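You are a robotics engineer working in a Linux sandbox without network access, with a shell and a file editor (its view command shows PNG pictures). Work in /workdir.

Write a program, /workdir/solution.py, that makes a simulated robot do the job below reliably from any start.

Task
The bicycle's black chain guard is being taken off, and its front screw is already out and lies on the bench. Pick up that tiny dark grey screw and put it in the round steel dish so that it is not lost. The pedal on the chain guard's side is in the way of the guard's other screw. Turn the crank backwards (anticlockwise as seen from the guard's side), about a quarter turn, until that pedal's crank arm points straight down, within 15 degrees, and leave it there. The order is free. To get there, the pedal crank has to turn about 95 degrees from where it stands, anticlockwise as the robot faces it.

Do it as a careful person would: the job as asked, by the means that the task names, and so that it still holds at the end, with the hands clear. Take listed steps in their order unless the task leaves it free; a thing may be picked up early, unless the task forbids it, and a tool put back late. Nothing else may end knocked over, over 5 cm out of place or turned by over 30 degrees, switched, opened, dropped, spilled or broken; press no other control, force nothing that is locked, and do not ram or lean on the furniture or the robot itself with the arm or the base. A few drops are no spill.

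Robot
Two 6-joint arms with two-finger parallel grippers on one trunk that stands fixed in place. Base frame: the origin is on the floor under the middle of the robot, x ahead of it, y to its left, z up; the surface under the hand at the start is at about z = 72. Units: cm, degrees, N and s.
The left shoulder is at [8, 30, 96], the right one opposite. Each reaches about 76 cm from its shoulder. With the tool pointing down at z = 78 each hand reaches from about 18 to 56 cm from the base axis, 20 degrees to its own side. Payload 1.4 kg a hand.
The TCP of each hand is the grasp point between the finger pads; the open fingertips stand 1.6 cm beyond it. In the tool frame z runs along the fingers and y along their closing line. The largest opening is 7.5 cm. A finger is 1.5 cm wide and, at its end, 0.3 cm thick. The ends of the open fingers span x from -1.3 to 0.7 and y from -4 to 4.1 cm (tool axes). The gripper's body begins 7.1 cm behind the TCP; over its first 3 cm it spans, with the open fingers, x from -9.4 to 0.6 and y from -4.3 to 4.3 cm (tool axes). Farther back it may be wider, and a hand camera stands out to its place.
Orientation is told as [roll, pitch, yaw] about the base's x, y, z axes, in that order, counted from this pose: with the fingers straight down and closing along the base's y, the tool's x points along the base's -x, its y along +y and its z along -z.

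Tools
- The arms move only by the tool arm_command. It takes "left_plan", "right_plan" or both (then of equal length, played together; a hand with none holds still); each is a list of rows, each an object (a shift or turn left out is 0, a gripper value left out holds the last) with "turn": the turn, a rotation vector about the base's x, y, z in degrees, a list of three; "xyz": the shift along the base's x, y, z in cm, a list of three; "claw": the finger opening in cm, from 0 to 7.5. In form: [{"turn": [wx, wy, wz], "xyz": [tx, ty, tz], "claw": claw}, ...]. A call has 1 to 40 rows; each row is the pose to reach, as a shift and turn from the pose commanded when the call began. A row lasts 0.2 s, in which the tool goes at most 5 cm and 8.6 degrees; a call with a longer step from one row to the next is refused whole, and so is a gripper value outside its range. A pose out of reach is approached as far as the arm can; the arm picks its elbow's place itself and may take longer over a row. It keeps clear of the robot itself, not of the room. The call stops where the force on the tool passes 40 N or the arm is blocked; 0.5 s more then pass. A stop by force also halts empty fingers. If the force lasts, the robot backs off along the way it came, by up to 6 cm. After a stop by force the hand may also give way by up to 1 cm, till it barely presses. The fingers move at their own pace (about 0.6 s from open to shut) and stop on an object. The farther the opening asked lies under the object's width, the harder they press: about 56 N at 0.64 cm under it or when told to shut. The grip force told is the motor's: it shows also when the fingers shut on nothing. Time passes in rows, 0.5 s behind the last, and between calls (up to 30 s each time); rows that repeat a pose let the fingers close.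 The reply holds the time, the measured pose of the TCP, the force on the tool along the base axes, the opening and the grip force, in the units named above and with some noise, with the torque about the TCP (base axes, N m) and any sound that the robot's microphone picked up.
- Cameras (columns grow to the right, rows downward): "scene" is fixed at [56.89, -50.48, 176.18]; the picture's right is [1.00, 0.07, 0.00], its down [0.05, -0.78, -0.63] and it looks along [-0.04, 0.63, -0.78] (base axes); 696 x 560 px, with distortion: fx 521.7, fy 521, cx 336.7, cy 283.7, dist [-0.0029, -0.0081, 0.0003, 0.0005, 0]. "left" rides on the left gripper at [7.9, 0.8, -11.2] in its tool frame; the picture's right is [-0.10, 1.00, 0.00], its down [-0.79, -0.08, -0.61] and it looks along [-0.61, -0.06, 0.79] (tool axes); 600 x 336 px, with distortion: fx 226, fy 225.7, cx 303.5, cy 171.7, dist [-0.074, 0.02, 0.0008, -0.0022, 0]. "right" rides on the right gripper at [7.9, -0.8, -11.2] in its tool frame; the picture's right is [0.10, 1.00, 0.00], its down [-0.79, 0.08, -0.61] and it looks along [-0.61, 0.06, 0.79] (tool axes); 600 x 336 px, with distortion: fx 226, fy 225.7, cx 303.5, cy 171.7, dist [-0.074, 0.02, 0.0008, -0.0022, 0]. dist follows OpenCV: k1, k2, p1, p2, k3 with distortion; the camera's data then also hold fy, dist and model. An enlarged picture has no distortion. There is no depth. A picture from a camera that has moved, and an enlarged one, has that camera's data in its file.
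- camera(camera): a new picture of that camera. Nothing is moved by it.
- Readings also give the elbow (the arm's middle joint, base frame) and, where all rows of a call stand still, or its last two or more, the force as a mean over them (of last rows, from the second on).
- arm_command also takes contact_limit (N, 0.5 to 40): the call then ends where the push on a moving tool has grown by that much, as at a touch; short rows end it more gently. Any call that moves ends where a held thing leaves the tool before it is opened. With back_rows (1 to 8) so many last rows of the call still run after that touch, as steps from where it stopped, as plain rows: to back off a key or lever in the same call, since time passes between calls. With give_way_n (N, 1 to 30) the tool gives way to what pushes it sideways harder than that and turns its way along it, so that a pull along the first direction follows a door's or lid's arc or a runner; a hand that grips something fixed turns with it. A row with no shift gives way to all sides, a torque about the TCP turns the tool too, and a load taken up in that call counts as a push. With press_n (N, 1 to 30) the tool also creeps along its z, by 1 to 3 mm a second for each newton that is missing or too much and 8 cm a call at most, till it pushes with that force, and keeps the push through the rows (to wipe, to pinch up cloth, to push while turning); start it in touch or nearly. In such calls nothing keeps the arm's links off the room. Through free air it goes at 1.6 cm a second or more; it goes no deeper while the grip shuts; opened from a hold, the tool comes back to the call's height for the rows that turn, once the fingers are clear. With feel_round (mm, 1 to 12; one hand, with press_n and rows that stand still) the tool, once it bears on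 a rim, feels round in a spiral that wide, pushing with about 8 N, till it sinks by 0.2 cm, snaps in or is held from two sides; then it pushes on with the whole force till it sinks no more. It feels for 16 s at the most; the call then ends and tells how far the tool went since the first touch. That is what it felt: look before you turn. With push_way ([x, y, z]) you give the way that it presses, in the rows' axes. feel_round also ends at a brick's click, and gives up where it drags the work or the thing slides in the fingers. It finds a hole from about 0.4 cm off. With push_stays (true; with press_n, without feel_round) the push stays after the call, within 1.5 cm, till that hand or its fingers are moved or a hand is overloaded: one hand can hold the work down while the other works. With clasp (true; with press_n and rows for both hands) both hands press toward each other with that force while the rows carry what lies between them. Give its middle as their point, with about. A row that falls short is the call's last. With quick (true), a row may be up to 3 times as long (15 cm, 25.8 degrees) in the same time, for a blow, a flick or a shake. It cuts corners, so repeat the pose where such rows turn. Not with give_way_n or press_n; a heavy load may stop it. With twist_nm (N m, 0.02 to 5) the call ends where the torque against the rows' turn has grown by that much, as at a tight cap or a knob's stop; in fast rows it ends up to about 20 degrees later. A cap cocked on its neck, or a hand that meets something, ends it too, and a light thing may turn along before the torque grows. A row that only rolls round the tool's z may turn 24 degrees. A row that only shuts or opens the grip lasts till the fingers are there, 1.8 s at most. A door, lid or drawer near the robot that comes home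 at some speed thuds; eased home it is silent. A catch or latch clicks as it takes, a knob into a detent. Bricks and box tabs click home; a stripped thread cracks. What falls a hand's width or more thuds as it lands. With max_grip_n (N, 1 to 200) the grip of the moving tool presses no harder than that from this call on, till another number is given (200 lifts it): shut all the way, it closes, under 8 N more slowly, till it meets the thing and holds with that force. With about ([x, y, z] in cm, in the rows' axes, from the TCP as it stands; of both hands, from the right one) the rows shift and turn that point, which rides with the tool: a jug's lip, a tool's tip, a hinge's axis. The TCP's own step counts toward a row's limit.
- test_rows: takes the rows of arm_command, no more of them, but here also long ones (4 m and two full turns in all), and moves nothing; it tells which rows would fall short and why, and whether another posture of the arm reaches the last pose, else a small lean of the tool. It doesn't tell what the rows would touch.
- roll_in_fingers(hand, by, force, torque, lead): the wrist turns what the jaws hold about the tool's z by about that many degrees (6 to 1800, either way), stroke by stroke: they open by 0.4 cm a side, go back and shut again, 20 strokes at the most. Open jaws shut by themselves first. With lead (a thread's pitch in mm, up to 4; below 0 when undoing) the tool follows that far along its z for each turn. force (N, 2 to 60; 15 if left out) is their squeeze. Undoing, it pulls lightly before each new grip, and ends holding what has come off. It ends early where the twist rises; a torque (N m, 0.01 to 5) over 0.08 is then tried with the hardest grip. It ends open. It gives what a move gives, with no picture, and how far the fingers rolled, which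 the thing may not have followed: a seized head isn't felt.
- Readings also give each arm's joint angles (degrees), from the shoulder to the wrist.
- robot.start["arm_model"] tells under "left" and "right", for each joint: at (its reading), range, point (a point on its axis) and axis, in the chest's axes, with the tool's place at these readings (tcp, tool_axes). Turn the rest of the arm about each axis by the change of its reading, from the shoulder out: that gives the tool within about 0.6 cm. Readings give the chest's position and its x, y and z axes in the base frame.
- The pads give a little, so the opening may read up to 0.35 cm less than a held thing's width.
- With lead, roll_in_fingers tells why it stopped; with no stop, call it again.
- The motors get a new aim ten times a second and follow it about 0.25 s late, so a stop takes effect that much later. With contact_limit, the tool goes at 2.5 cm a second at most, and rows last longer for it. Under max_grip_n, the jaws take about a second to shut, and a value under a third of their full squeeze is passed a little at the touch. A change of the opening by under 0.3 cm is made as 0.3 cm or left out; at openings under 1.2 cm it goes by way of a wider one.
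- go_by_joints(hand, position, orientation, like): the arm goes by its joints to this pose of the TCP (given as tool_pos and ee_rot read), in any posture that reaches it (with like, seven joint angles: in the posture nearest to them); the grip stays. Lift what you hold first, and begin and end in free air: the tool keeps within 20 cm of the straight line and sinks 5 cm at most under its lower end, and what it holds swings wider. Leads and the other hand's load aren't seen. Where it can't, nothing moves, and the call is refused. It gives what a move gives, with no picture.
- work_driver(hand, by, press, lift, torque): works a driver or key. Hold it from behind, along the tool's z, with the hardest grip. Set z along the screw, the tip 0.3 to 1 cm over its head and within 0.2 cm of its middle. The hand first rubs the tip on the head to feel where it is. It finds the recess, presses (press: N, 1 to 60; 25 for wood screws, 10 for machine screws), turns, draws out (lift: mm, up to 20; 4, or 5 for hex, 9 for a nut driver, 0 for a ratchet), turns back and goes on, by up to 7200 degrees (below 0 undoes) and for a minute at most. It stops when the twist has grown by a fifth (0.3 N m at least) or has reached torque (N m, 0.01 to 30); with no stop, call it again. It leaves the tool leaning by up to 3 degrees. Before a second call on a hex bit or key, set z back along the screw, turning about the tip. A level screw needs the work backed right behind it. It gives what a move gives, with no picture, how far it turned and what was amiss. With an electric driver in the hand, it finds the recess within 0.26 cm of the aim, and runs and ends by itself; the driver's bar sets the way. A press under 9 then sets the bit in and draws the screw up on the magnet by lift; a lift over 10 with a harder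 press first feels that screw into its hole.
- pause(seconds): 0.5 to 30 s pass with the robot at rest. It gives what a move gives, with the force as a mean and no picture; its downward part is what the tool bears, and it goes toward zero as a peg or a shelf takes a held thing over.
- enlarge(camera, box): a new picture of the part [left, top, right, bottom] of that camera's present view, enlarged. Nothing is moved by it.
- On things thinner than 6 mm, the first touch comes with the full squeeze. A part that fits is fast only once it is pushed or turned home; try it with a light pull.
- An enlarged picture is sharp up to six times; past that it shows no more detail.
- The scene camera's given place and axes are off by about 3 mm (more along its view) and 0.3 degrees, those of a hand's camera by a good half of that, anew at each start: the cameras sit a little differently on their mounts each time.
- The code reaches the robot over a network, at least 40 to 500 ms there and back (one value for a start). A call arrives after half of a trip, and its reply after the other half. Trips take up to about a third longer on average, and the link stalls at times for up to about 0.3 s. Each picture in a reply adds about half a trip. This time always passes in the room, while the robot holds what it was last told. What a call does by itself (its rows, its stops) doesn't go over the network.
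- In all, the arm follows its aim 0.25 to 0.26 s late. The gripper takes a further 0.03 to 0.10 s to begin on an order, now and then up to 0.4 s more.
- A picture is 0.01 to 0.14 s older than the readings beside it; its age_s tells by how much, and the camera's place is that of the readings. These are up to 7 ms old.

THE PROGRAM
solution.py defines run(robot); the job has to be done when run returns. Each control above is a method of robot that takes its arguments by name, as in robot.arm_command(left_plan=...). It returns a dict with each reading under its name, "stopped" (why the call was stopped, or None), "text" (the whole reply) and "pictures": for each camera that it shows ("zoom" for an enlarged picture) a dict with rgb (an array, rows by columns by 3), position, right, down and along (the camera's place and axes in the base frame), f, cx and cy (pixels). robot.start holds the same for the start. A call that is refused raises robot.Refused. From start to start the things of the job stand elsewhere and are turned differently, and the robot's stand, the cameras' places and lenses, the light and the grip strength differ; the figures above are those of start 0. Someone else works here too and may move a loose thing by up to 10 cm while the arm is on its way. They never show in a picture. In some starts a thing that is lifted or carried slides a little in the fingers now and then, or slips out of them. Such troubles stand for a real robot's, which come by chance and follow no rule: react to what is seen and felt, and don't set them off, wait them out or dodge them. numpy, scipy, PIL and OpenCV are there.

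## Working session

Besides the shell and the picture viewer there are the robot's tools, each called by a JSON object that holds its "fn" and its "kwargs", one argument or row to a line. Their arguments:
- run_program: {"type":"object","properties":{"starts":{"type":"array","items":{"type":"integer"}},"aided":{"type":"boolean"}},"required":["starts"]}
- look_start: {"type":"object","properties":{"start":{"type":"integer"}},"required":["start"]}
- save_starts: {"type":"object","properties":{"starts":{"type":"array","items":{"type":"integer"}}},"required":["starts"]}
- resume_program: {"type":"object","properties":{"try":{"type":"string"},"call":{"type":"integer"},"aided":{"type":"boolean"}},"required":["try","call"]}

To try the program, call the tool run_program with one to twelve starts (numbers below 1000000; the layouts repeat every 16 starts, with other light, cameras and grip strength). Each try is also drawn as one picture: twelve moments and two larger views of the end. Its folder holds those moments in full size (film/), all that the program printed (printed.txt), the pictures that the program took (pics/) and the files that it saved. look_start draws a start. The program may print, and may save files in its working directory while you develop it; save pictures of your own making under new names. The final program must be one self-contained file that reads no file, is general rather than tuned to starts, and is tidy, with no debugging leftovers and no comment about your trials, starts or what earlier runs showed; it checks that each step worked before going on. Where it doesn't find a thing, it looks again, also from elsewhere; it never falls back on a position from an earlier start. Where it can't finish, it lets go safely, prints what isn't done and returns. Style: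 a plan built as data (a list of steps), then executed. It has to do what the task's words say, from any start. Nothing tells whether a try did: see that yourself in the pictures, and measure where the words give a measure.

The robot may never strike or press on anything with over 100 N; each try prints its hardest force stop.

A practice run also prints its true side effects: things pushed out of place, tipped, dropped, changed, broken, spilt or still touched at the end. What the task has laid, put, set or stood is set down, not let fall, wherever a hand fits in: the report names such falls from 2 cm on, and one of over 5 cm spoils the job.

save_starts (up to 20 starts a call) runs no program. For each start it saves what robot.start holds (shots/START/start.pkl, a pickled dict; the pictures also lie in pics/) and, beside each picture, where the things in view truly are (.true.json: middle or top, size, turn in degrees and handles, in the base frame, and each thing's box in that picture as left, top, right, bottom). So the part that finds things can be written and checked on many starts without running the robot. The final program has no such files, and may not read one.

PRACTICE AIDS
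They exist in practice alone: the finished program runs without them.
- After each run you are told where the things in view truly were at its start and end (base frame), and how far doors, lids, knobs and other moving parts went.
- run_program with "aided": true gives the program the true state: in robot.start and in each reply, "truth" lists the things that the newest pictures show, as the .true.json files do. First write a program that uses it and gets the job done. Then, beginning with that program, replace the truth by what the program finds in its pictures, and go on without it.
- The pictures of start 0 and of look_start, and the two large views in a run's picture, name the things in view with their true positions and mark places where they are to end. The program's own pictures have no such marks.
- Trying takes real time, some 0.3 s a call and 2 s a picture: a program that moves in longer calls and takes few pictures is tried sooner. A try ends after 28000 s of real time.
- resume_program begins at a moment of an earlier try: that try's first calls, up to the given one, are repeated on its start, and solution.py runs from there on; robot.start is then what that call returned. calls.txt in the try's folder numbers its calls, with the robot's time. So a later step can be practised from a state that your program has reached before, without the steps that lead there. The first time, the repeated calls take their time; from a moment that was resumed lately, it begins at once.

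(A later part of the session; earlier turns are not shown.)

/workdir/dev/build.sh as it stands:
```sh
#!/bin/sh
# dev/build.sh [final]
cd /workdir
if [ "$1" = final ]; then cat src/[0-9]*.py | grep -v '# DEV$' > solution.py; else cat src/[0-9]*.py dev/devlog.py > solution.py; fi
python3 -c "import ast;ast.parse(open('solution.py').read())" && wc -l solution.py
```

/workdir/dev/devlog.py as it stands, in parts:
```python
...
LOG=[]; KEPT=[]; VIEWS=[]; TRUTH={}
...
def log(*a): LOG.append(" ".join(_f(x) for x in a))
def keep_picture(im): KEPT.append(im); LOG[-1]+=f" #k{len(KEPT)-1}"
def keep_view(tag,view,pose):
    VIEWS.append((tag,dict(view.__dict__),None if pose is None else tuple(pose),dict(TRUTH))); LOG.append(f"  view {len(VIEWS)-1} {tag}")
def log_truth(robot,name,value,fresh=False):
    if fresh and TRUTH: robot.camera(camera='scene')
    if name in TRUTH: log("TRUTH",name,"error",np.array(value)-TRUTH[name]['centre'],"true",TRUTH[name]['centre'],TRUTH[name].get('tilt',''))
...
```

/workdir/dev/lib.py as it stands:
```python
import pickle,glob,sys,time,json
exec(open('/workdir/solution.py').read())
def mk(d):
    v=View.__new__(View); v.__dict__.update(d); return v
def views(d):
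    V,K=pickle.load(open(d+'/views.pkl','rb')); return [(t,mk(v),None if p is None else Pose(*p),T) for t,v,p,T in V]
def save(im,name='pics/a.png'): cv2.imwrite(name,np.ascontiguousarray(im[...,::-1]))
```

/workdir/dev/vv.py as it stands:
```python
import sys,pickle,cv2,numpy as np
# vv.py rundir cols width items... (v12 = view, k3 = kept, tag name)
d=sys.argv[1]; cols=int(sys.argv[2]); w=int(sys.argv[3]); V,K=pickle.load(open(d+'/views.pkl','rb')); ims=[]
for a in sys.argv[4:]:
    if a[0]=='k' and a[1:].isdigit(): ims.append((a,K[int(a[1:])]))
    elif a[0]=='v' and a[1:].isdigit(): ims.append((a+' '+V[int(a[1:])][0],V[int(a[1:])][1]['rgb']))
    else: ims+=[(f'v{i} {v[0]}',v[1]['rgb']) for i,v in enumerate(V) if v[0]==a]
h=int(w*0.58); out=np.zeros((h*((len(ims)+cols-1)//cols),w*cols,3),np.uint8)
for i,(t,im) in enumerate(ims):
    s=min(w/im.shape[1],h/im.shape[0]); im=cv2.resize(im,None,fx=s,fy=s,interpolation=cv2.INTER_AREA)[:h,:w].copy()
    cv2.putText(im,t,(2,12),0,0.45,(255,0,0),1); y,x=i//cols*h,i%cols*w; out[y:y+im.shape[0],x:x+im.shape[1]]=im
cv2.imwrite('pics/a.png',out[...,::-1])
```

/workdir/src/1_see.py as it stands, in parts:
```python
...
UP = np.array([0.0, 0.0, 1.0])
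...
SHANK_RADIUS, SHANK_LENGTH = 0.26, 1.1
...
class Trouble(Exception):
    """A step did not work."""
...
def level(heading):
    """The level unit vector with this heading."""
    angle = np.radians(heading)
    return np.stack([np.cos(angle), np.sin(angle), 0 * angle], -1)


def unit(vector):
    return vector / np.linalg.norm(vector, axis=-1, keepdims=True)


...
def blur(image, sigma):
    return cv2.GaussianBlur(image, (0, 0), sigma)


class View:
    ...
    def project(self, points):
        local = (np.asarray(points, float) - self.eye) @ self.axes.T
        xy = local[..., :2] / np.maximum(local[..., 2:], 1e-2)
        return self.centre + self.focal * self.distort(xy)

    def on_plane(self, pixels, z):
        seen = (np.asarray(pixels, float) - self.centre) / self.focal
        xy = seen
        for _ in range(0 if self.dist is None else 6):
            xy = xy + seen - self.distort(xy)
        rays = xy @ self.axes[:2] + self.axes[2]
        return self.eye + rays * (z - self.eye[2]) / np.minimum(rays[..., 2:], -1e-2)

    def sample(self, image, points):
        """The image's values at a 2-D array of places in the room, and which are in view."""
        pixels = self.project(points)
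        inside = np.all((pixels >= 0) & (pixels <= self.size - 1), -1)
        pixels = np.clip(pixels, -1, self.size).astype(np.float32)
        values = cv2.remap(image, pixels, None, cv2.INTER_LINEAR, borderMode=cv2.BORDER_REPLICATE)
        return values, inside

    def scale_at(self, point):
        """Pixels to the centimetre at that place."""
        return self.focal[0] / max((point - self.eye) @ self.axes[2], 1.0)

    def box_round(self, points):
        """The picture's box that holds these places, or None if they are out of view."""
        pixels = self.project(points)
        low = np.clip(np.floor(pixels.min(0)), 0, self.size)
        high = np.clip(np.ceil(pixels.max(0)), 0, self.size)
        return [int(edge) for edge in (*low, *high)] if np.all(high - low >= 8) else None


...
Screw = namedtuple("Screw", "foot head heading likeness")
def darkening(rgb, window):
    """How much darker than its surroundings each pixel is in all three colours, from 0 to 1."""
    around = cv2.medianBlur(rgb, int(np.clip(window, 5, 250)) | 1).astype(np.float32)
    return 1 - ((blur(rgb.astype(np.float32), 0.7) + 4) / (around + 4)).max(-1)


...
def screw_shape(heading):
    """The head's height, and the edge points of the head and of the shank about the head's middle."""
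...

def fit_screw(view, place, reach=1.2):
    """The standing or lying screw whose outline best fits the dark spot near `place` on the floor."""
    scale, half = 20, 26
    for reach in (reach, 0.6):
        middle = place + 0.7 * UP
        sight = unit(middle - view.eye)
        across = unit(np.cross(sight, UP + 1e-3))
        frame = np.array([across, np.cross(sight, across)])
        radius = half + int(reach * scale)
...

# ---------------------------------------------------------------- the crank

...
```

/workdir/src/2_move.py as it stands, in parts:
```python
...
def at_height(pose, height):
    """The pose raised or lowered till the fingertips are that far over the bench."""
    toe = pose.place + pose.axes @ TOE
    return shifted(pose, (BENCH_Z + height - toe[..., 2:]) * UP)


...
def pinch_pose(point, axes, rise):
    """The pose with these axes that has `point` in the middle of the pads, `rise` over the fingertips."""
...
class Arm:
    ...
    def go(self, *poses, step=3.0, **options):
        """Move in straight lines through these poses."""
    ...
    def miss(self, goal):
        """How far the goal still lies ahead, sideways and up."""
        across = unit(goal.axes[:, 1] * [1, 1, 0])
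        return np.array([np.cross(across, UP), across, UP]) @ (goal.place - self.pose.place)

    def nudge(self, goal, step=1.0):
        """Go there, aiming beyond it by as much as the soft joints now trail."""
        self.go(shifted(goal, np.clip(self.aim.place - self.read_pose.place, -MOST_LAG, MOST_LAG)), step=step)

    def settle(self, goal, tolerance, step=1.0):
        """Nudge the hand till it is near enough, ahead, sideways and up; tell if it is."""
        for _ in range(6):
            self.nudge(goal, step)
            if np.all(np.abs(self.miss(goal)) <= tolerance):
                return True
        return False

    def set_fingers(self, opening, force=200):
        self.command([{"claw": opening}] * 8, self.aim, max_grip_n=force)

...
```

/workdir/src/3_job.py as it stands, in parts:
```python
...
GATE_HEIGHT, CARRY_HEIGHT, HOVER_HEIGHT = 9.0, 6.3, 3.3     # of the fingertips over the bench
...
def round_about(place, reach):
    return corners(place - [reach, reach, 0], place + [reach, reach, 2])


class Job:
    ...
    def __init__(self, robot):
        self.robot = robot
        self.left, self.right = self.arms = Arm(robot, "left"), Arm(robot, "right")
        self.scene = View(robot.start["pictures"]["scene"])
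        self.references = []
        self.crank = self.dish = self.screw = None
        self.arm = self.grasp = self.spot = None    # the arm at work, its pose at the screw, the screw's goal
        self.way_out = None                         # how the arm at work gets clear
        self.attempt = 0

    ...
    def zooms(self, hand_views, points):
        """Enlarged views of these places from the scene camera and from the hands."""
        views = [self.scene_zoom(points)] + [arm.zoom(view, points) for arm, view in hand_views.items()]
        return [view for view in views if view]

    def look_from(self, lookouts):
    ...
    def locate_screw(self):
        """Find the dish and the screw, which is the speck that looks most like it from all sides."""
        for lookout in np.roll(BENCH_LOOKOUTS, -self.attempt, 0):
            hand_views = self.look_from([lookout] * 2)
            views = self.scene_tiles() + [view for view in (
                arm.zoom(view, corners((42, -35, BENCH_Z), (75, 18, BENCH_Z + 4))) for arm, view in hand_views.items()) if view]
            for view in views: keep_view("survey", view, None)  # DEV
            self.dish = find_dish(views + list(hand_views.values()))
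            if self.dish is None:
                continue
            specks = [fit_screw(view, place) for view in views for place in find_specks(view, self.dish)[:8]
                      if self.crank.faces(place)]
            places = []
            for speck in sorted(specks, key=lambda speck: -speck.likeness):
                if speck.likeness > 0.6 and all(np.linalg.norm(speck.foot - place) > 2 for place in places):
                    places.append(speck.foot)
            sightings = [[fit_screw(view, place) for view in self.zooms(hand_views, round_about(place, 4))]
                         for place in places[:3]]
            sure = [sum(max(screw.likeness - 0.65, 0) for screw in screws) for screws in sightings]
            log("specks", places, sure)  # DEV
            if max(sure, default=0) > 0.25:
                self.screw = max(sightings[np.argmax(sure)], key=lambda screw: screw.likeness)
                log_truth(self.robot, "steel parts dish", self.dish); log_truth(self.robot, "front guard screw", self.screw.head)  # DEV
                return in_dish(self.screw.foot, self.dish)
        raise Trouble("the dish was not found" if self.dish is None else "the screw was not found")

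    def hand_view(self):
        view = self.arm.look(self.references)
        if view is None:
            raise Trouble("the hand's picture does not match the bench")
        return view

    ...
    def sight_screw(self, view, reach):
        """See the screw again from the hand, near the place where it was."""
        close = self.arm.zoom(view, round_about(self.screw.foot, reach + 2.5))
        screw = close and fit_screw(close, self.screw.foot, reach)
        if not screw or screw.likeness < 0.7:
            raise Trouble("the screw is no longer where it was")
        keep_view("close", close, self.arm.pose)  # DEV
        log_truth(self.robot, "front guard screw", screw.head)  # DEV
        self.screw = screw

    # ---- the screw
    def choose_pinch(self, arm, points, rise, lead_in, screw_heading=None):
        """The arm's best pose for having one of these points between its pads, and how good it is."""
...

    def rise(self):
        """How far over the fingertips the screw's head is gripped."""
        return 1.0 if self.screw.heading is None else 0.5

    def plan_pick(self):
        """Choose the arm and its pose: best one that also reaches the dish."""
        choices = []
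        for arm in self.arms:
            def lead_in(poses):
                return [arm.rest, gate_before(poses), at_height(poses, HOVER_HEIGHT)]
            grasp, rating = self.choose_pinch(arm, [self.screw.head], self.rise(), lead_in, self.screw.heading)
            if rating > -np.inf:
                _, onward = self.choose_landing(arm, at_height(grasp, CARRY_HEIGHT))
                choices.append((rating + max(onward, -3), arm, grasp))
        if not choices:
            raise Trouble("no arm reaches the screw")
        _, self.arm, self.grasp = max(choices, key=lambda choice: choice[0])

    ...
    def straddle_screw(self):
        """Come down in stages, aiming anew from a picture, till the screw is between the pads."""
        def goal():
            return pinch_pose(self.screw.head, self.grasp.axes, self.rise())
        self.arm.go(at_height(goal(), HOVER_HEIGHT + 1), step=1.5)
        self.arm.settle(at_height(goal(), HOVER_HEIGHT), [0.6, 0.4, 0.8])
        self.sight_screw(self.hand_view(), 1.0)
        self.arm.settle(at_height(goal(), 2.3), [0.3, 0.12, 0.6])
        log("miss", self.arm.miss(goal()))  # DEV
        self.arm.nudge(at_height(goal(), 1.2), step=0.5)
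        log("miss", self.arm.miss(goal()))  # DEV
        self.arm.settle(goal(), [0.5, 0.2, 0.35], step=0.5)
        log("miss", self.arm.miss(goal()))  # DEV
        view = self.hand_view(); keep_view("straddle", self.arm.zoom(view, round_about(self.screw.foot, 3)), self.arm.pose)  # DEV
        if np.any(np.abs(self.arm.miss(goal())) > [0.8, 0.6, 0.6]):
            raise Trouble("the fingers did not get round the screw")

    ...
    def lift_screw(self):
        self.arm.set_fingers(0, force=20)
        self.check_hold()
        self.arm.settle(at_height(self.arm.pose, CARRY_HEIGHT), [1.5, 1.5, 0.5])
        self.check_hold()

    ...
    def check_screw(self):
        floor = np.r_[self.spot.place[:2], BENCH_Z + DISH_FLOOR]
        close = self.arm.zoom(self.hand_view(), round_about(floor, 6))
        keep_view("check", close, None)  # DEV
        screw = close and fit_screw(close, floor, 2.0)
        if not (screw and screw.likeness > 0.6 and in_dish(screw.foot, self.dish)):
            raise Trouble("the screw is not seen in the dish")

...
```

```bash
cd /workdir && cat > dev/lg.sh <<'EOF'
#!/bin/sh
# lg.sh rundir from-step to-step : compact log
awk -v a="STEP $2" -v b="STEP $3" '$0==a{p=1} $0==b{p=0} p||/TROUBLE/' $1/log.txt | grep -v "^  view \|^dish\|TRUTH steel" | tr -s ' ' | cut -c1-150
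EOF
chmod +x dev/lg.sh; dev/lg.sh runs/008_start13 approach_screw get_clear; echo; dev/lg.sh runs/008_start6 straddle_screw get_clear | head -75
```

```text
STEP approach_screw
 l 44 [ 24.26 30.06 100.26] toe 26.61 lag [-0.26 -0.06 -0.26] F [ 1 -1 2] w 7.50 
 r 45 [ 24.01 -29.95 99.97] toe 26.31 lag [-0.01 -0.05 0.03] F [ 0 -2 -1] w 7.50 
 r 48 [ 24.01 -29.99 99.97] toe 26.31 lag [-0.01 -0.01 0.03] F [ 1 1 -1] w 3.04 
 r 52 [62.78 -4.99 83.15] toe 9.63 lag [-0.16 0.17 -0.62] F [-7 -3 1] w 3.04 
look right [[-0.89 2.27 0.25] [-0.11 -0.72 -0.03]]
fit [[66.62 -2.9 72. ] [66.62 -2.9 73.3 ] None 0.89] standing 0.89 contrast 0.64 #k19
TRUTH front guard screw error [-0.08 0.4 0.6 ] true [66.70 -3.30 72.70] 0
STEP straddle_screw
 r 58 [66.19 -3.24 78.48] toe 4.96 lag [-0.14 0.09 -0.66] F [-12 -7 2] w 3.04 
 r 59 [66.27 -3.12 77.27] toe 3.76 lag [-0.36 0.06 -1.1 ] F [0 0 1] w 3.04 
look right [[ 0.03 0.18 -0.04] [ 0.11 -0.08 -0.02]]
fit [[66.63 -2.9 72. ] [66.63 -2.9 73.3 ] None 0.91] standing 0.91 contrast 0.70 #k20
TRUTH front guard screw error [-0.07 0.4 0.6 ] true [66.70 -3.30 72.70] 0
 r 63 [66.02 -3.12 75.72] toe 2.21 lag [-0.33 0.02 -1. ] F [0 0 1] w 3.04 
miss [ 0.01 -0.04 -1.9 ]
 r 65 [65.86 -3.19 74.43] toe 0.91 lag [-0.15 0.06 -0.71] F [ 0 -1 2] w 3.04 
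miss [ 0.19 -0.04 -0.61]
 r 66 [65.92 -3.17 73.69] toe 0.17 lag [-0.02 0.08 -0.58] F [-8 -3 3] w 3.04 
miss [ 0.12 -0.04 0.13]
look right [[-0.06 -0.06 -0.03] [-0.03 0. -0. ]]
STEP lift_screw
 r 73 [65.91 -3.13 73.68] toe 0.16 lag [-0.04 0.04 -0.57] F [-7 -3 2] w 0.85 
 r 75 [65.73 -3.28 78.15] toe 4.62 lag [0.14 0.19 1.1 ] F [ 4 2 -2] w 0.86 
 r 77 [65.73 -3.27 79.32] toe 5.78 lag [0.32 0.33 1.59] F [ 0 0 -3] w 0.86 
STEP carry_screw
pinch right [ 53.2 -23.4 74.75] swing -8.00 tilt 22.50 rating 1.90 bend 76.34 room 4.16
 r 81 [ 52.56 -23.22 79.4 ] toe 5.69 lag [ 0.12 -0.18 0.61] F [ 3 1 -1] w 0.86 
look right [[-0.48 0.17 0.24] [0.06 0.62 0.01]]
STEP set_screw_down
 r 86 [ 53.06 -23.38 76.69] toe 2.98 lag [-0.25 -0.2 -0.62] F [0 0 2] w 0.86 
 r 87 [ 52.75 -23.41 75.5 ] toe 1.79 lag [-0.32 -0.19 -0.66] F [1 0 1] w 0.86 
 r 90 [ 52.6 -23.48 75.33] toe 1.62 lag [-0.17 -0.12 -0.49] F [-2 0 1] w 2.46 
 r 92 [ 52.22 -23.43 80.12] toe 6.41 lag [0.46 0.03 0.89] F [ 0 0 -2] w 2.46 
STEP check_screw
look right [[ 0.06 -0.03 0.19] [ 0.03 -0.15 -0.03]]
fit [[ 49.92 -22.16 73.35] [ 49.92 -22.16 74.65] None 0.00] standing 0.00 contrast 0.02 #k21
TROUBLE the screw is not seen in the dish

STEP straddle_screw
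 r 46 [ 45.24 -12.98 78.23] toe 4.53 lag [ 0.13 0.35 -0.23] F [-3 -2 1] w 3.03 
 r 47 [ 45.4 -12.64 77.03] toe 3.33 lag [ 0.1 0.37 -0.25] F [-3 -3 2] w 3.03 
look right [[0.19 0.05 0.01] [ 0.02 -0.15 -0.02]]
fit [[ 46.17 -12.3 72. ] [ 46.64 -12.02 72.53] 30 0.97] standing 0.94 contrast 0.60 #k22
TRUTH front guard screw error [ 0.34 0.38 -0.17] true [46.30 -12.40 72.70] 0
 r 51 [ 46.21 -12.24 75.93] toe 2.22 lag [ 0.09 0.39 -0.17] F [-4 -3 1] w 3.03 
miss [ 0.01 0.02 -2.19]
 r 52 [ 46.35 -12.06 75.22] toe 1.51 lag [-0.05 0.24 -0.48] F [-3 -1 1] w 3.03 
miss [-0.19 -0.08 -1.48]
 r 53 [ 46.62 -11.96 73.94] toe 0.23 lag [-0.46 -0.02 -0.68] F [ 0 -1 2] w 3.03 
miss [-0.48 -0.07 -0.2 ]
look right [[-0.01 0.04 -0.07] [ 0. -0.02 0.03]]
STEP lift_screw
 r 59 [ 46.56 -11.96 73.86] toe 0.15 lag [-0.4 -0.04 -0.57] F [0 0 1] w 0.00 
TROUBLE the fingers do not hold the screw
STEP straddle_screw
 r 92 [ 38.99 -15.83 78.2 ] toe 4.49 lag [ 0.21 0.19 -0.19] F [-3 -2 2] w 3.00 
 r 93 [ 39.15 -15.62 77.08] toe 3.37 lag [ 0.27 0.17 -0.26] F [-3 -3 2] w 3.00 
look right [[ 0.04 0.13 -0.14] [ 0.03 -0.11 0.02]]
fit [[ 39.54 -15.38 72. ] [ 39.54 -15.38 73.3 ] None 0.93] standing 0.93 contrast 0.69 #k35
TRUTH front guard screw error [-0.86 -0.38 0.9 ] true [40.40 -15.00 72.40] 78
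 r 96 [ 39.51 -15.54 76.21] toe 2.50 lag [-0.13 0.06 -0.46] F [ 0 -1 2] w 3.00 
 r 97 [ 39.28 -15.59 75.98] toe 2.27 lag [-0.29 0.01 -0.44] F [0 0 1] w 3.00 
miss [-0.17 0.04 -1.97]
 r 98 [ 39.15 -15.6 74.93] toe 1.22 lag [-0.32 -0.03 -0.46] F [0 0 2] w 3.00 
miss [-0.05 -0.02 -0.92]
 r 100 [ 39.07 -15.61 73.97] toe 0.26 lag [-0.28 -0.07 -0.42] F [0 0 3] w 3.00 
miss [ 0.02 -0.05 0.04]
look right [[-0. -0.01 0.01] [ 0.05 -0.04 0.02]]
STEP lift_screw
 r 105 [ 39.1 -15.71 73.9 ] toe 0.19 lag [-0.26 -0.01 -0.33] F [2 0 1] w 0.00 
TROUBLE the fingers do not hold the screw
STEP straddle_screw
 r 136 [ 39.06 -15.94 78.24] toe 4.53 lag [ 0.2 0.23 -0.23] F [-4 -2 2] w 3.00 
 r 137 [ 39.3 -15.64 77.03] toe 3.32 lag [ 0.16 0.17 -0.25] F [-2 -1 1] w 3.00 
look right [[ 0.1 0.12 -0.01] [ 0.08 -0.18 -0.03]]
fit [[ 39.63 -15.47 72. ] [ 39.63 -15.47 73.3 ] None 0.91] standing 0.91 contrast 0.73 #k53
TRUTH front guard screw error [-0.77 -0.47 0.9 ] true [40.40 -15.00 72.40] 78
 r 140 [ 39.78 -15.6 76.28] toe 2.57 lag [-0.38 -0.03 -0.52] F [-1 -1 2] w 3.00 
 r 142 [ 39.11 -15.83 75.8 ] toe 2.09 lag [-0.24 0.01 -0.32] F [ 1 -1 1] w 3.00 
miss [ 0.13 -0.06 -1.79]
 r 143 [ 39.3 -15.75 75.1 ] toe 1.39 lag [-0.3 -0.03 -0.51] F [1 0 1] w 3.00 
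miss [-0.07 0. -1.09]
 r 144 [ 39.31 -15.74 73.95] toe 0.24 lag [-0.36 -0.09 -0.46] F [0 0 1] w 3.00 
miss [-0.08 0. 0.06]
look right [[ 0.05 0.01 -0.02] [-0. -0.02 0.04]]
STEP lift_screw
 r 150 [ 39.21 -15.74 73.88] toe 0.18 lag [-0.26 -0.12 -0.35] F [1 0 2] w 0.00 
TROUBLE the fingers do not hold the screw
STEP straddle_screw
 r 179 [ 39.03 -15.95 78.21] toe 4.50 lag [ 0.08 0.4 -0.2 ] F [-3 -2 0] w 3.00 
 r 180 [ 39.09 -15.46 76.98] toe 3.27 lag [ 0.09 0.32 -0.17] F [-2 -2 1] w 3.00 
look right [[ 0.19 0.1 -0.01] [ 0.06 -0.18 -0.01]]
fit [[ 39.56 -15.35 72. ] [ 39.56 -15.35 73.3 ] None 0.92] standing 0.92 contrast 0.73 #k75
TRUTH front guard screw error [-0.94 -0.25 0.9 ] true [40.50 -15.10 72.40] 77
 r 183 [ 39.43 -15.37 76.19] toe 2.48 lag [-0.24 0.14 -0.35] F [-1 0 1] w 3.00 
 r 184 [ 39.17 -15.5 75.95] toe 2.24 lag [-0.31 0.1 -0.29] F [ 1 -1 1] w 3.00 
miss [-0.08 -0.01 -1.94]
 r 186 [ 39.28 -15.38 75.13] toe 1.42 lag [-0.49 -0.07 -0.51] F [ 1 -1 1] w 3.00 
miss [-0.23 -0.08 -1.12]
 r 187 [ 39. -15.57 73.96] toe 0.25 lag [-0.39 -0.04 -0.46] F [1 0 2] w 3.00 
miss [ 0.1 -0.02 0.05]
look right [[ 0.06 0.04 -0.08] [0. 0.05 0.03]]
STEP lift_screw
 r 193 [ 38.93 -15.45 73.84] toe 0.13 lag [-0.31 -0.11 -0.31] F [-2 0 1] w 0.04 
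TROUBLE the fingers do not hold the screw
STEP straddle_screw
 r 225 [ 39.15 -15.83 78.17] toe 4.47 lag [ 0.11 0.15 -0.17] F [-3 -2 2] w 3.03 
 r 226 [ 39.46 -15.59 77.17] toe 3.47 lag [-0.09 0.06 -0.33] F [-1 -1 1] w 3.03 
look right [[ 0.03 0.1 -0.08] [ 0.07 -0.11 -0. ]]
fit [[ 39.62 -15.45 72. ] [ 39.62 -15.45 73.3 ] None 0.94] standing 0.94 contrast 0.72 #k89
TRUTH front guard screw error [-0.88 -0.35 0.9 ] true [40.50 -15.10 72.40] 77
 r 229 [ 39.46 -15.65 76.16] toe 2.45 lag [-0.36 -0.01 -0.49] F [ 0 -1 2] w 3.03 
miss [-0.26 0.08 -2.15]
```

```bash
cd /workdir && python3 dev/vv.py runs/008_start6 4 350 close straddle check
```

```text
(no output)
```

View /workdir/pics/a.png

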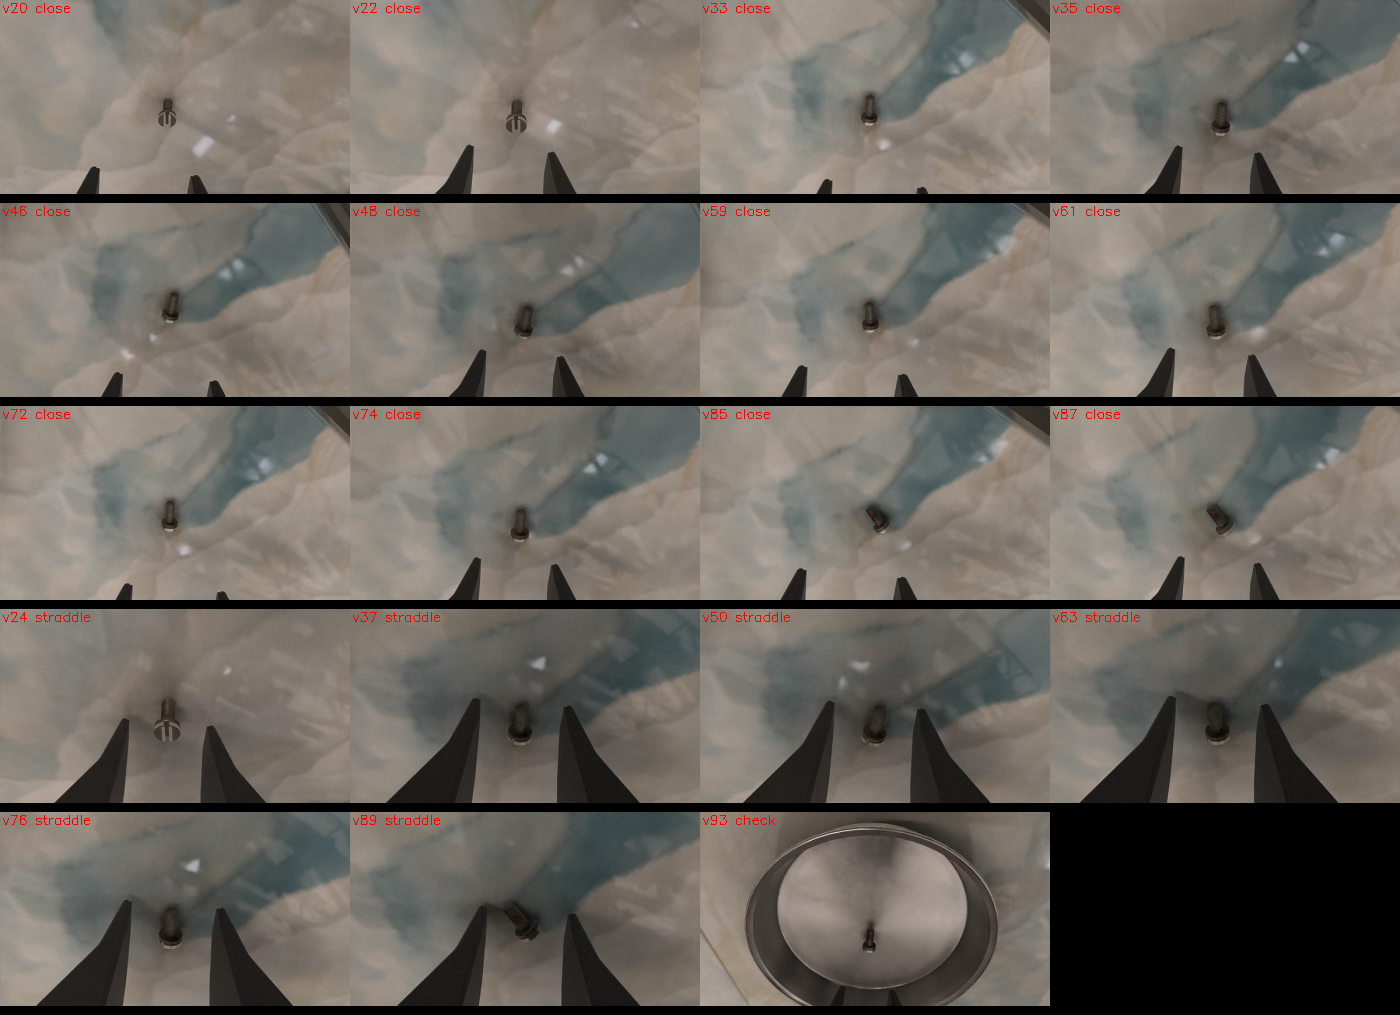

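```bash
cd /workdir && python3 - <<'EOF'
p='/workdir/src/1_see.py'; s=open(p).read()
a=s.index('def fit_screw'); b=s.index('# ---------------------------------------------------------------- the crank')
s=s[:a]+'''def screw_fits(view, place, reach=1.2):
    """For each way that the screw may stand or lie, its best fit to the dark spot near `place` on the floor."""
    scale, half = 20, 26                        # pixels to the centimetre; half a template's width
    for reach in (reach, 0.6):
        middle = place + 0.7 * UP
        sight = unit(middle - view.eye)
        across = unit(np.cross(sight, UP + 1e-3))
        frame = np.array([across, np.cross(sight, across)])
        radius = half + int(reach * scale)
        steps = np.arange(-radius - 16, radius + 17) / scale
        smooth = blur(view.rgb, max(0.3, 0.4 * view.scale_at(middle) / scale))
        crop, _ = view.sample(smooth, middle + np.stack(np.meshgrid(steps, steps), -1) @ frame)
        contrast = darkening(crop, 3.2 * scale)[16:-16, 16:-16]
        dark = cv2.morphologyEx(np.clip((contrast - 0.12) / 0.22, 0, 1), cv2.MORPH_CLOSE,
                                cv2.getStructuringElement(cv2.MORPH_ELLIPSE, (7, 7)))
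        dark += 0.12 * (np.indices(dark.shape).sum(0) % 2)      # a fine chequer, so that faint spots fit badly
        fits = []
        for heading in [None, *range(0, 360, 15)]:
            height, parts = screw_shape(heading)
            head = height * UP + (0 if heading is None else SHANK_LENGTH / 2 * level(heading))
            template = np.zeros((2 * half + 1,) * 2, np.uint8)
            for part in parts:
                rays = place + head + part - view.eye
                flat = rays * ((middle - view.eye) @ sight / (rays @ sight))[:, None] @ frame.T
                cv2.fillConvexPoly(template, cv2.convexHull(np.int32(np.rint(8 * (flat * scale + half)))), 255, shift=3)
            fit = cv2.matchTemplate(dark, blur(np.float32(template), 1.0), cv2.TM_CCOEFF_NORMED)
            _, likeness, _, corner = cv2.minMaxLoc(fit)
            through = middle + (np.array(corner) + half - radius) / scale @ frame
            foot = view.on_plane(view.project(through), middle[2]) - 0.7 * UP
            fits.append(Screw(foot, foot + head, heading, likeness))
        place = likeliest(fits).foot
    darkest = contrast[radius - 12:radius + 13, radius - 12:radius + 13].max()
    log("fit", likeliest(fits)[::2], likeliest(fits).likeness, "standing", fits[0].likeness, "contrast", darkest)  # DEV
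    keep_picture(np.hstack([crop[16:-16, 16:-16], np.uint8(np.dstack([dark * 225] * 3))]))  # DEV
    return fits if darkest > 0.42 else [fit._replace(likeness=0.0) for fit in fits]


def likeliest(screws):
    return max(screws, key=lambda screw: screw.likeness)


def agreed_screw(sightings):
    """The last sighting's fit for the way of standing or lying that all sightings agree on best.

    From one side alone, a standing screw looks like one that lies with its head away."""
    likeness = np.array([[fit.likeness for fit in fits] for fits in sightings])
    feet = np.array([[fit.foot for fit in fits] for fits in sightings])
    spread = np.linalg.norm(feet - feet.mean(0), axis=-1)
    agreement = (likeness - 0.1 * spread).sum(0)
    log("agreed", len(sightings), "standing", agreement[0], "lying", agreement[1:].max(), 15 * np.argmax(agreement[1:]), "spread", spread[:, np.argmax(agreement)])  # DEV
    return sightings[-1][np.argmax(agreement)]


'''+s[b:]
open(p,'w').write(s)

p='/workdir/src/3_job.py'; s=open(p).read()
s=s.replace("specks = [fit_screw(view, place) for view","specks = [likeliest(screw_fits(view, place)) for view")
a=s.index('            sightings = [[fit_screw'); b=s.index('                log_truth(self.robot, "steel parts dish", self.dish);')
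s=s[:a]+'''            rivals = [[screw_fits(view, place) for view in self.zooms(hand_views, round_about(place, 4))]
                      for place in places[:3]]
            sure = [sum(max(likeliest(fits).likeness - 0.62, 0) for fits in rival) for rival in rivals]
            log("specks", places, sure)  # DEV
            if max(sure, default=0) > 0.25:
                self.sightings = sorted((fits for fits in rivals[np.argmax(sure)] if likeliest(fits).likeness > 0.62),
                                        key=lambda fits: likeliest(fits).likeness)
                self.screw = agreed_screw(self.sightings)
'''+s[b:]
s=s.replace('''        screw = close and fit_screw(close, self.screw.foot, reach)
        if not screw or screw.likeness < 0.7:
            raise Trouble("the screw is no longer where it was")
        keep_view("close", close, self.arm.pose)  # DEV
        log_truth(self.robot, "front guard screw", screw.head)  # DEV
        self.screw = screw
''','''        fits = close and screw_fits(close, self.screw.foot, reach)
        if not fits or likeliest(fits).likeness < 0.65 or np.linalg.norm(likeliest(fits).foot - self.screw.foot) > reach:
            raise Trouble("the screw is no longer where it was")
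        keep_view("close", close, self.arm.pose)  # DEV
        self.sightings.append(fits)
        self.screw = agreed_screw(self.sightings)
        log_truth(self.robot, "front guard screw", self.screw.foot)  # DEV
''')
s=s.replace('log_truth(self.robot, "front guard screw", self.screw.head)','log_truth(self.robot, "front guard screw", self.screw.foot)')
s=s.replace("        self.references = []\n","        self.references, self.sightings = [], []\n")
s=s.replace("screw = close and fit_screw(close, floor, 2.0)","screw = close and likeliest(screw_fits(close, floor, 2.0))").replace("screw.likeness > 0.6 and in_dish","screw.likeness > 0.55 and in_dish")
s=s.replace('''    def rise(self):
        """How far over the fingertips the screw's head is gripped."""
        return 1.0 if self.screw.heading is None else 0.5
''','''    def hold(self):
        """The point of the screw that the pads are to take, and its height over the fingertips."""
        if self.screw.heading is None:
            return self.screw.head, 1.1
        return (self.screw.foot + self.screw.head) / 2 + 0.2 * UP, 0.45
''')
s=s.replace("            grasp, rating = self.choose_pinch(arm, [self.screw.head], self.rise(), lead_in, self.screw.heading)","            grasp, rating = self.choose_pinch(arm, [point], rise, lead_in, self.screw.heading)")
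s=s.replace("        choices = []\n","        (point, rise), choices = self.hold(), []\n")
a=s.index('        def goal():'); b=s.index('        view = self.hand_view(); keep_view("straddle"')
s=s[:a]+'''        def goal():
            point, rise = self.hold()
            return pinch_pose(point, self.grasp.axes, rise)
        self.arm.go(at_height(goal(), HOVER_HEIGHT + 3), at_height(goal(), HOVER_HEIGHT), step=1.5)
        self.sight_screw(self.hand_view(), 1.2)
        self.arm.settle(at_height(goal(), 2.4), [0.4, 0.15, 0.7])
        log("miss", self.arm.miss(goal()))  # DEV
        self.arm.settle(at_height(goal(), 1.1), [0.25, 0.12, 0.5], step=0.5)
        log("miss", self.arm.miss(goal()))  # DEV
        self.arm.settle(goal(), [0.3, 0.15, 0.25], step=0.5)
        if self.screw.heading is not None:      # a lying screw takes fingertips that touch the bench
            self.arm.nudge(at_height(goal(), -0.35), step=0.3)
        log("miss", self.arm.miss(goal()))  # DEV
'''+s[b:]
s=s.replace("self.arm.set_fingers(0, force=20)","self.arm.set_fingers(0, force=7)")
s=s.replace("        return [view for view in views if view]\n","        for view in views: view and keep_view(\"zoom\", view, None)  # DEV\n        return [view for view in views if view]\n")
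open(p,'w').write(s)
EOF
dev/build.sh
cat > dev/t1.py <<'EOF'
exec(open('dev/lib.py').read())
for d in ['runs/007_start0']+sorted(glob.glob('runs/008*')):
    V=views(d); S=[]; prev=''
    for i,(t,v,p,T) in enumerate(V):
        if t in('survey','close','check'):
            sc=V[min(i+4,len(V)-1)][3]['front guard screw'] if t=='survey' else T['front guard screw']; c=np.array(sc['centre']); z=73.35 if c[2]>73.3 else 72
            if t=='survey' and prev!='survey': S=[]
            if v.box_round(round_about(c,1)) is not None:
                f=screw_fits(v,np.r_[c[:2],z],2.0 if t=='check' else 1.5); l=LOG[-1]
                if t=='check': print(d[-7:],'check',l)
                elif likeliest(f).likeness>0.62:
                    S.append(f); s=agreed_screw(S)
                    if t=='close' or V[i+1][0]!='survey': print(d[-7:],t,'tilt',sc['tilt'],s.heading,(s.foot-c)[:2],LOG[-1])
        prev=t
EOF
python3 dev/t1.py
```

```text
1045 solution.py
_start0 survey tilt 0 None [0.34 0.27] agreed 4 standing 3.22 lying 2.57 270 spread [0.17 0.06 0.16 0.13]
_start0 close tilt 0 None [0.26 0.19] agreed 5 standing 4.12 lying 3.42 45 spread [0.18 0.07 0.18 0.11 0.12]
_start0 close tilt 0 None [0.24 0.18] agreed 6 standing 5.03 lying 4.23 45 spread [0.18 0.08 0.19 0.1 0.1 0.12]
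_start0 close tilt 0 None [0.18 0.12] agreed 7 standing 5.90 lying 5.02 45 spread [0.18 0.1 0.22 0.1 0.08 0.09 0.16]
_start0 close tilt 0 None [0.25 0.17] agreed 8 standing 6.66 lying 5.65 45 spread [0.19 0.1 0.23 0.1 0.07 0.08 0.15 0.07]
_start0 check fit [[ 62.6 -12.62 73.35] 105] 0.75 standing 0.66 contrast 0.61 #k8
_start0 check fit [[ 62.58 -12.01 73.35] 0] 0.77 standing 0.71 contrast 0.73 #k9
_start0 survey tilt 0 None [-0.02  0.19] agreed 4 standing 2.90 lying 2.83 105 spread [0.28 0.28 0.44 0.25]
start13 survey tilt 0 None [0.04 0.56] agreed 4 standing 3.54 lying 2.71 315 spread [0.07 0.07 0.11 0.13]
start13 close tilt 0 None [-0.03  0.44] agreed 5 standing 4.42 lying 3.41 30 spread [0.06 0.08 0.14 0.11 0.13]
start13 close tilt 0 None [-0.06  0.42] agreed 6 standing 5.31 lying 4.19 30 spread [0.06 0.1 0.17 0.11 0.1 0.14]
start13 check fit [[ 53.48 -23.35 73.35] 0] 0.85 standing 0.81 contrast 0.84 #k20
start13 survey tilt 78 0 [0.17 0.59] agreed 3 standing 2.17 lying 2.51 0 spread [0.27 0.36 0.09]
start14 survey tilt 0 None [0.02 0.02] agreed 4 standing 3.60 lying 2.65 300 spread [0.08 0.14 0.09 0.13]
start14 close tilt 0 None [-0.02 -0.05] agreed 5 standing 4.51 lying 3.37 315 spread [0.09 0.15 0.08 0.12 0.06]
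start14 close tilt 0 None [-0.02 -0.1 ] agreed 6 standing 5.44 lying 4.19 330 spread [0.09 0.15 0.08 0.12 0.06 0.04]
start14 check fit [[46.38 -9.64 73.35] 315] 0.81 standing 0.74 contrast 0.67 #k30
start14 survey tilt 0 105 [-0.24 -0.62] agreed 4 standing 2.62 lying 2.71 105 spread [0.09 0.07 0.22 0.31]
_start6 survey tilt 0 None [-0.44  0.05] agreed 4 standing 3.63 lying 2.87 255 spread [0.07 0.07 0.12 0.12]
_start6 close tilt 0 None [-0.5  -0.05] agreed 5 standing 4.56 lying 3.65 45 spread [0.06 0.06 0.14 0.11 0.09]
_start6 close tilt 0 None [-0.44 -0.06] agreed 6 standing 5.49 lying 4.45 45 spread [0.06 0.06 0.14 0.11 0.09 0.03]
_start6 survey tilt 78 30 [-0.51 -0.04] agreed 4 standing 2.88 lying 3.35 30 spread [0.18 0.18 0.33 0.07]
_start6 close tilt 78 30 [-0.54 -0.14] agreed 5 standing 3.79 lying 4.23 30 spread [0.16 0.16 0.35 0.06 0.1 ]
_start6 close tilt 78 30 [-0.56 -0.17] agreed 6 standing 4.69 lying 5.12 30 spread [0.15 0.15 0.37 0.06 0.07 0.11]
_start6 survey tilt 78 30 [-0.51 -0.13] agreed 4 standing 2.70 lying 3.24 30 spread [0.21 0.27 0.47 0.03]
_start6 close tilt 78 30 [-0.58 -0.14] agreed 5 standing 3.60 lying 4.10 30 spread [0.2 0.26 0.48 0.04 0.04]
_start6 close tilt 78 30 [-0.6  -0.17] agreed 6 standing 4.50 lying 4.98 30 spread [0.19 0.25 0.49 0.04 0.03 0.06]
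_start6 survey tilt 77 30 [-0.56 -0.13] agreed 4 standing 2.78 lying 3.42 30 spread [0.11 0.16 0.34 0.1 ]
_start6 close tilt 77 30 [-0.64 -0.07] agreed 5 standing 3.64 lying 4.25 30 spread [0.11 0.16 0.34 0.08 0.12]
_start6 close tilt 77 30 [-0.58 -0.07] agreed 6 standing 4.55 lying 5.13 30 spread [0.12 0.16 0.35 0.07 0.11 0.05]
_start6 survey tilt 77 30 [-0.51  0.01] agreed 4 standing 2.86 lying 3.37 30 spread [0.14 0.19 0.3 0.06]
_start6 close tilt 77 30 [-0.57 -0.1 ] agreed 5 standing 3.77 lying 4.25 30 spread [0.12 0.18 0.32 0.06 0.1 ]
_start6 close tilt 77 30 [-0.59 -0.11] agreed 6 standing 4.67 lying 5.13 30 spread [0.11 0.17 0.34 0.07 0.08 0.11]
_start6 survey tilt 78 75 [-0.52 -0.16] agreed 4 standing 3.18 lying 3.43 75 spread [0.16 0.16 0.36 0.06]
_start6 close tilt 78 75 [-0.6  -0.19] agreed 5 standing 3.90 lying 4.27 75 spread [0.15 0.15 0.38 0.03 0.12]
_start6 close tilt 78 75 [-0.6 -0.2] agreed 6 standing 4.61 lying 5.15 75 spread [0.15 0.15 0.39 0.01 0.1 0.1 ]
_start6 check fit [[ 43.61 -32.52 73.35] 0] 0.86 standing 0.83 contrast 0.78 #k71
_start6 survey tilt 78 0 [-0.76  0.02] agreed 3 standing 1.88 lying 2.29 0 spread [0.25 0.31 0.23]
```

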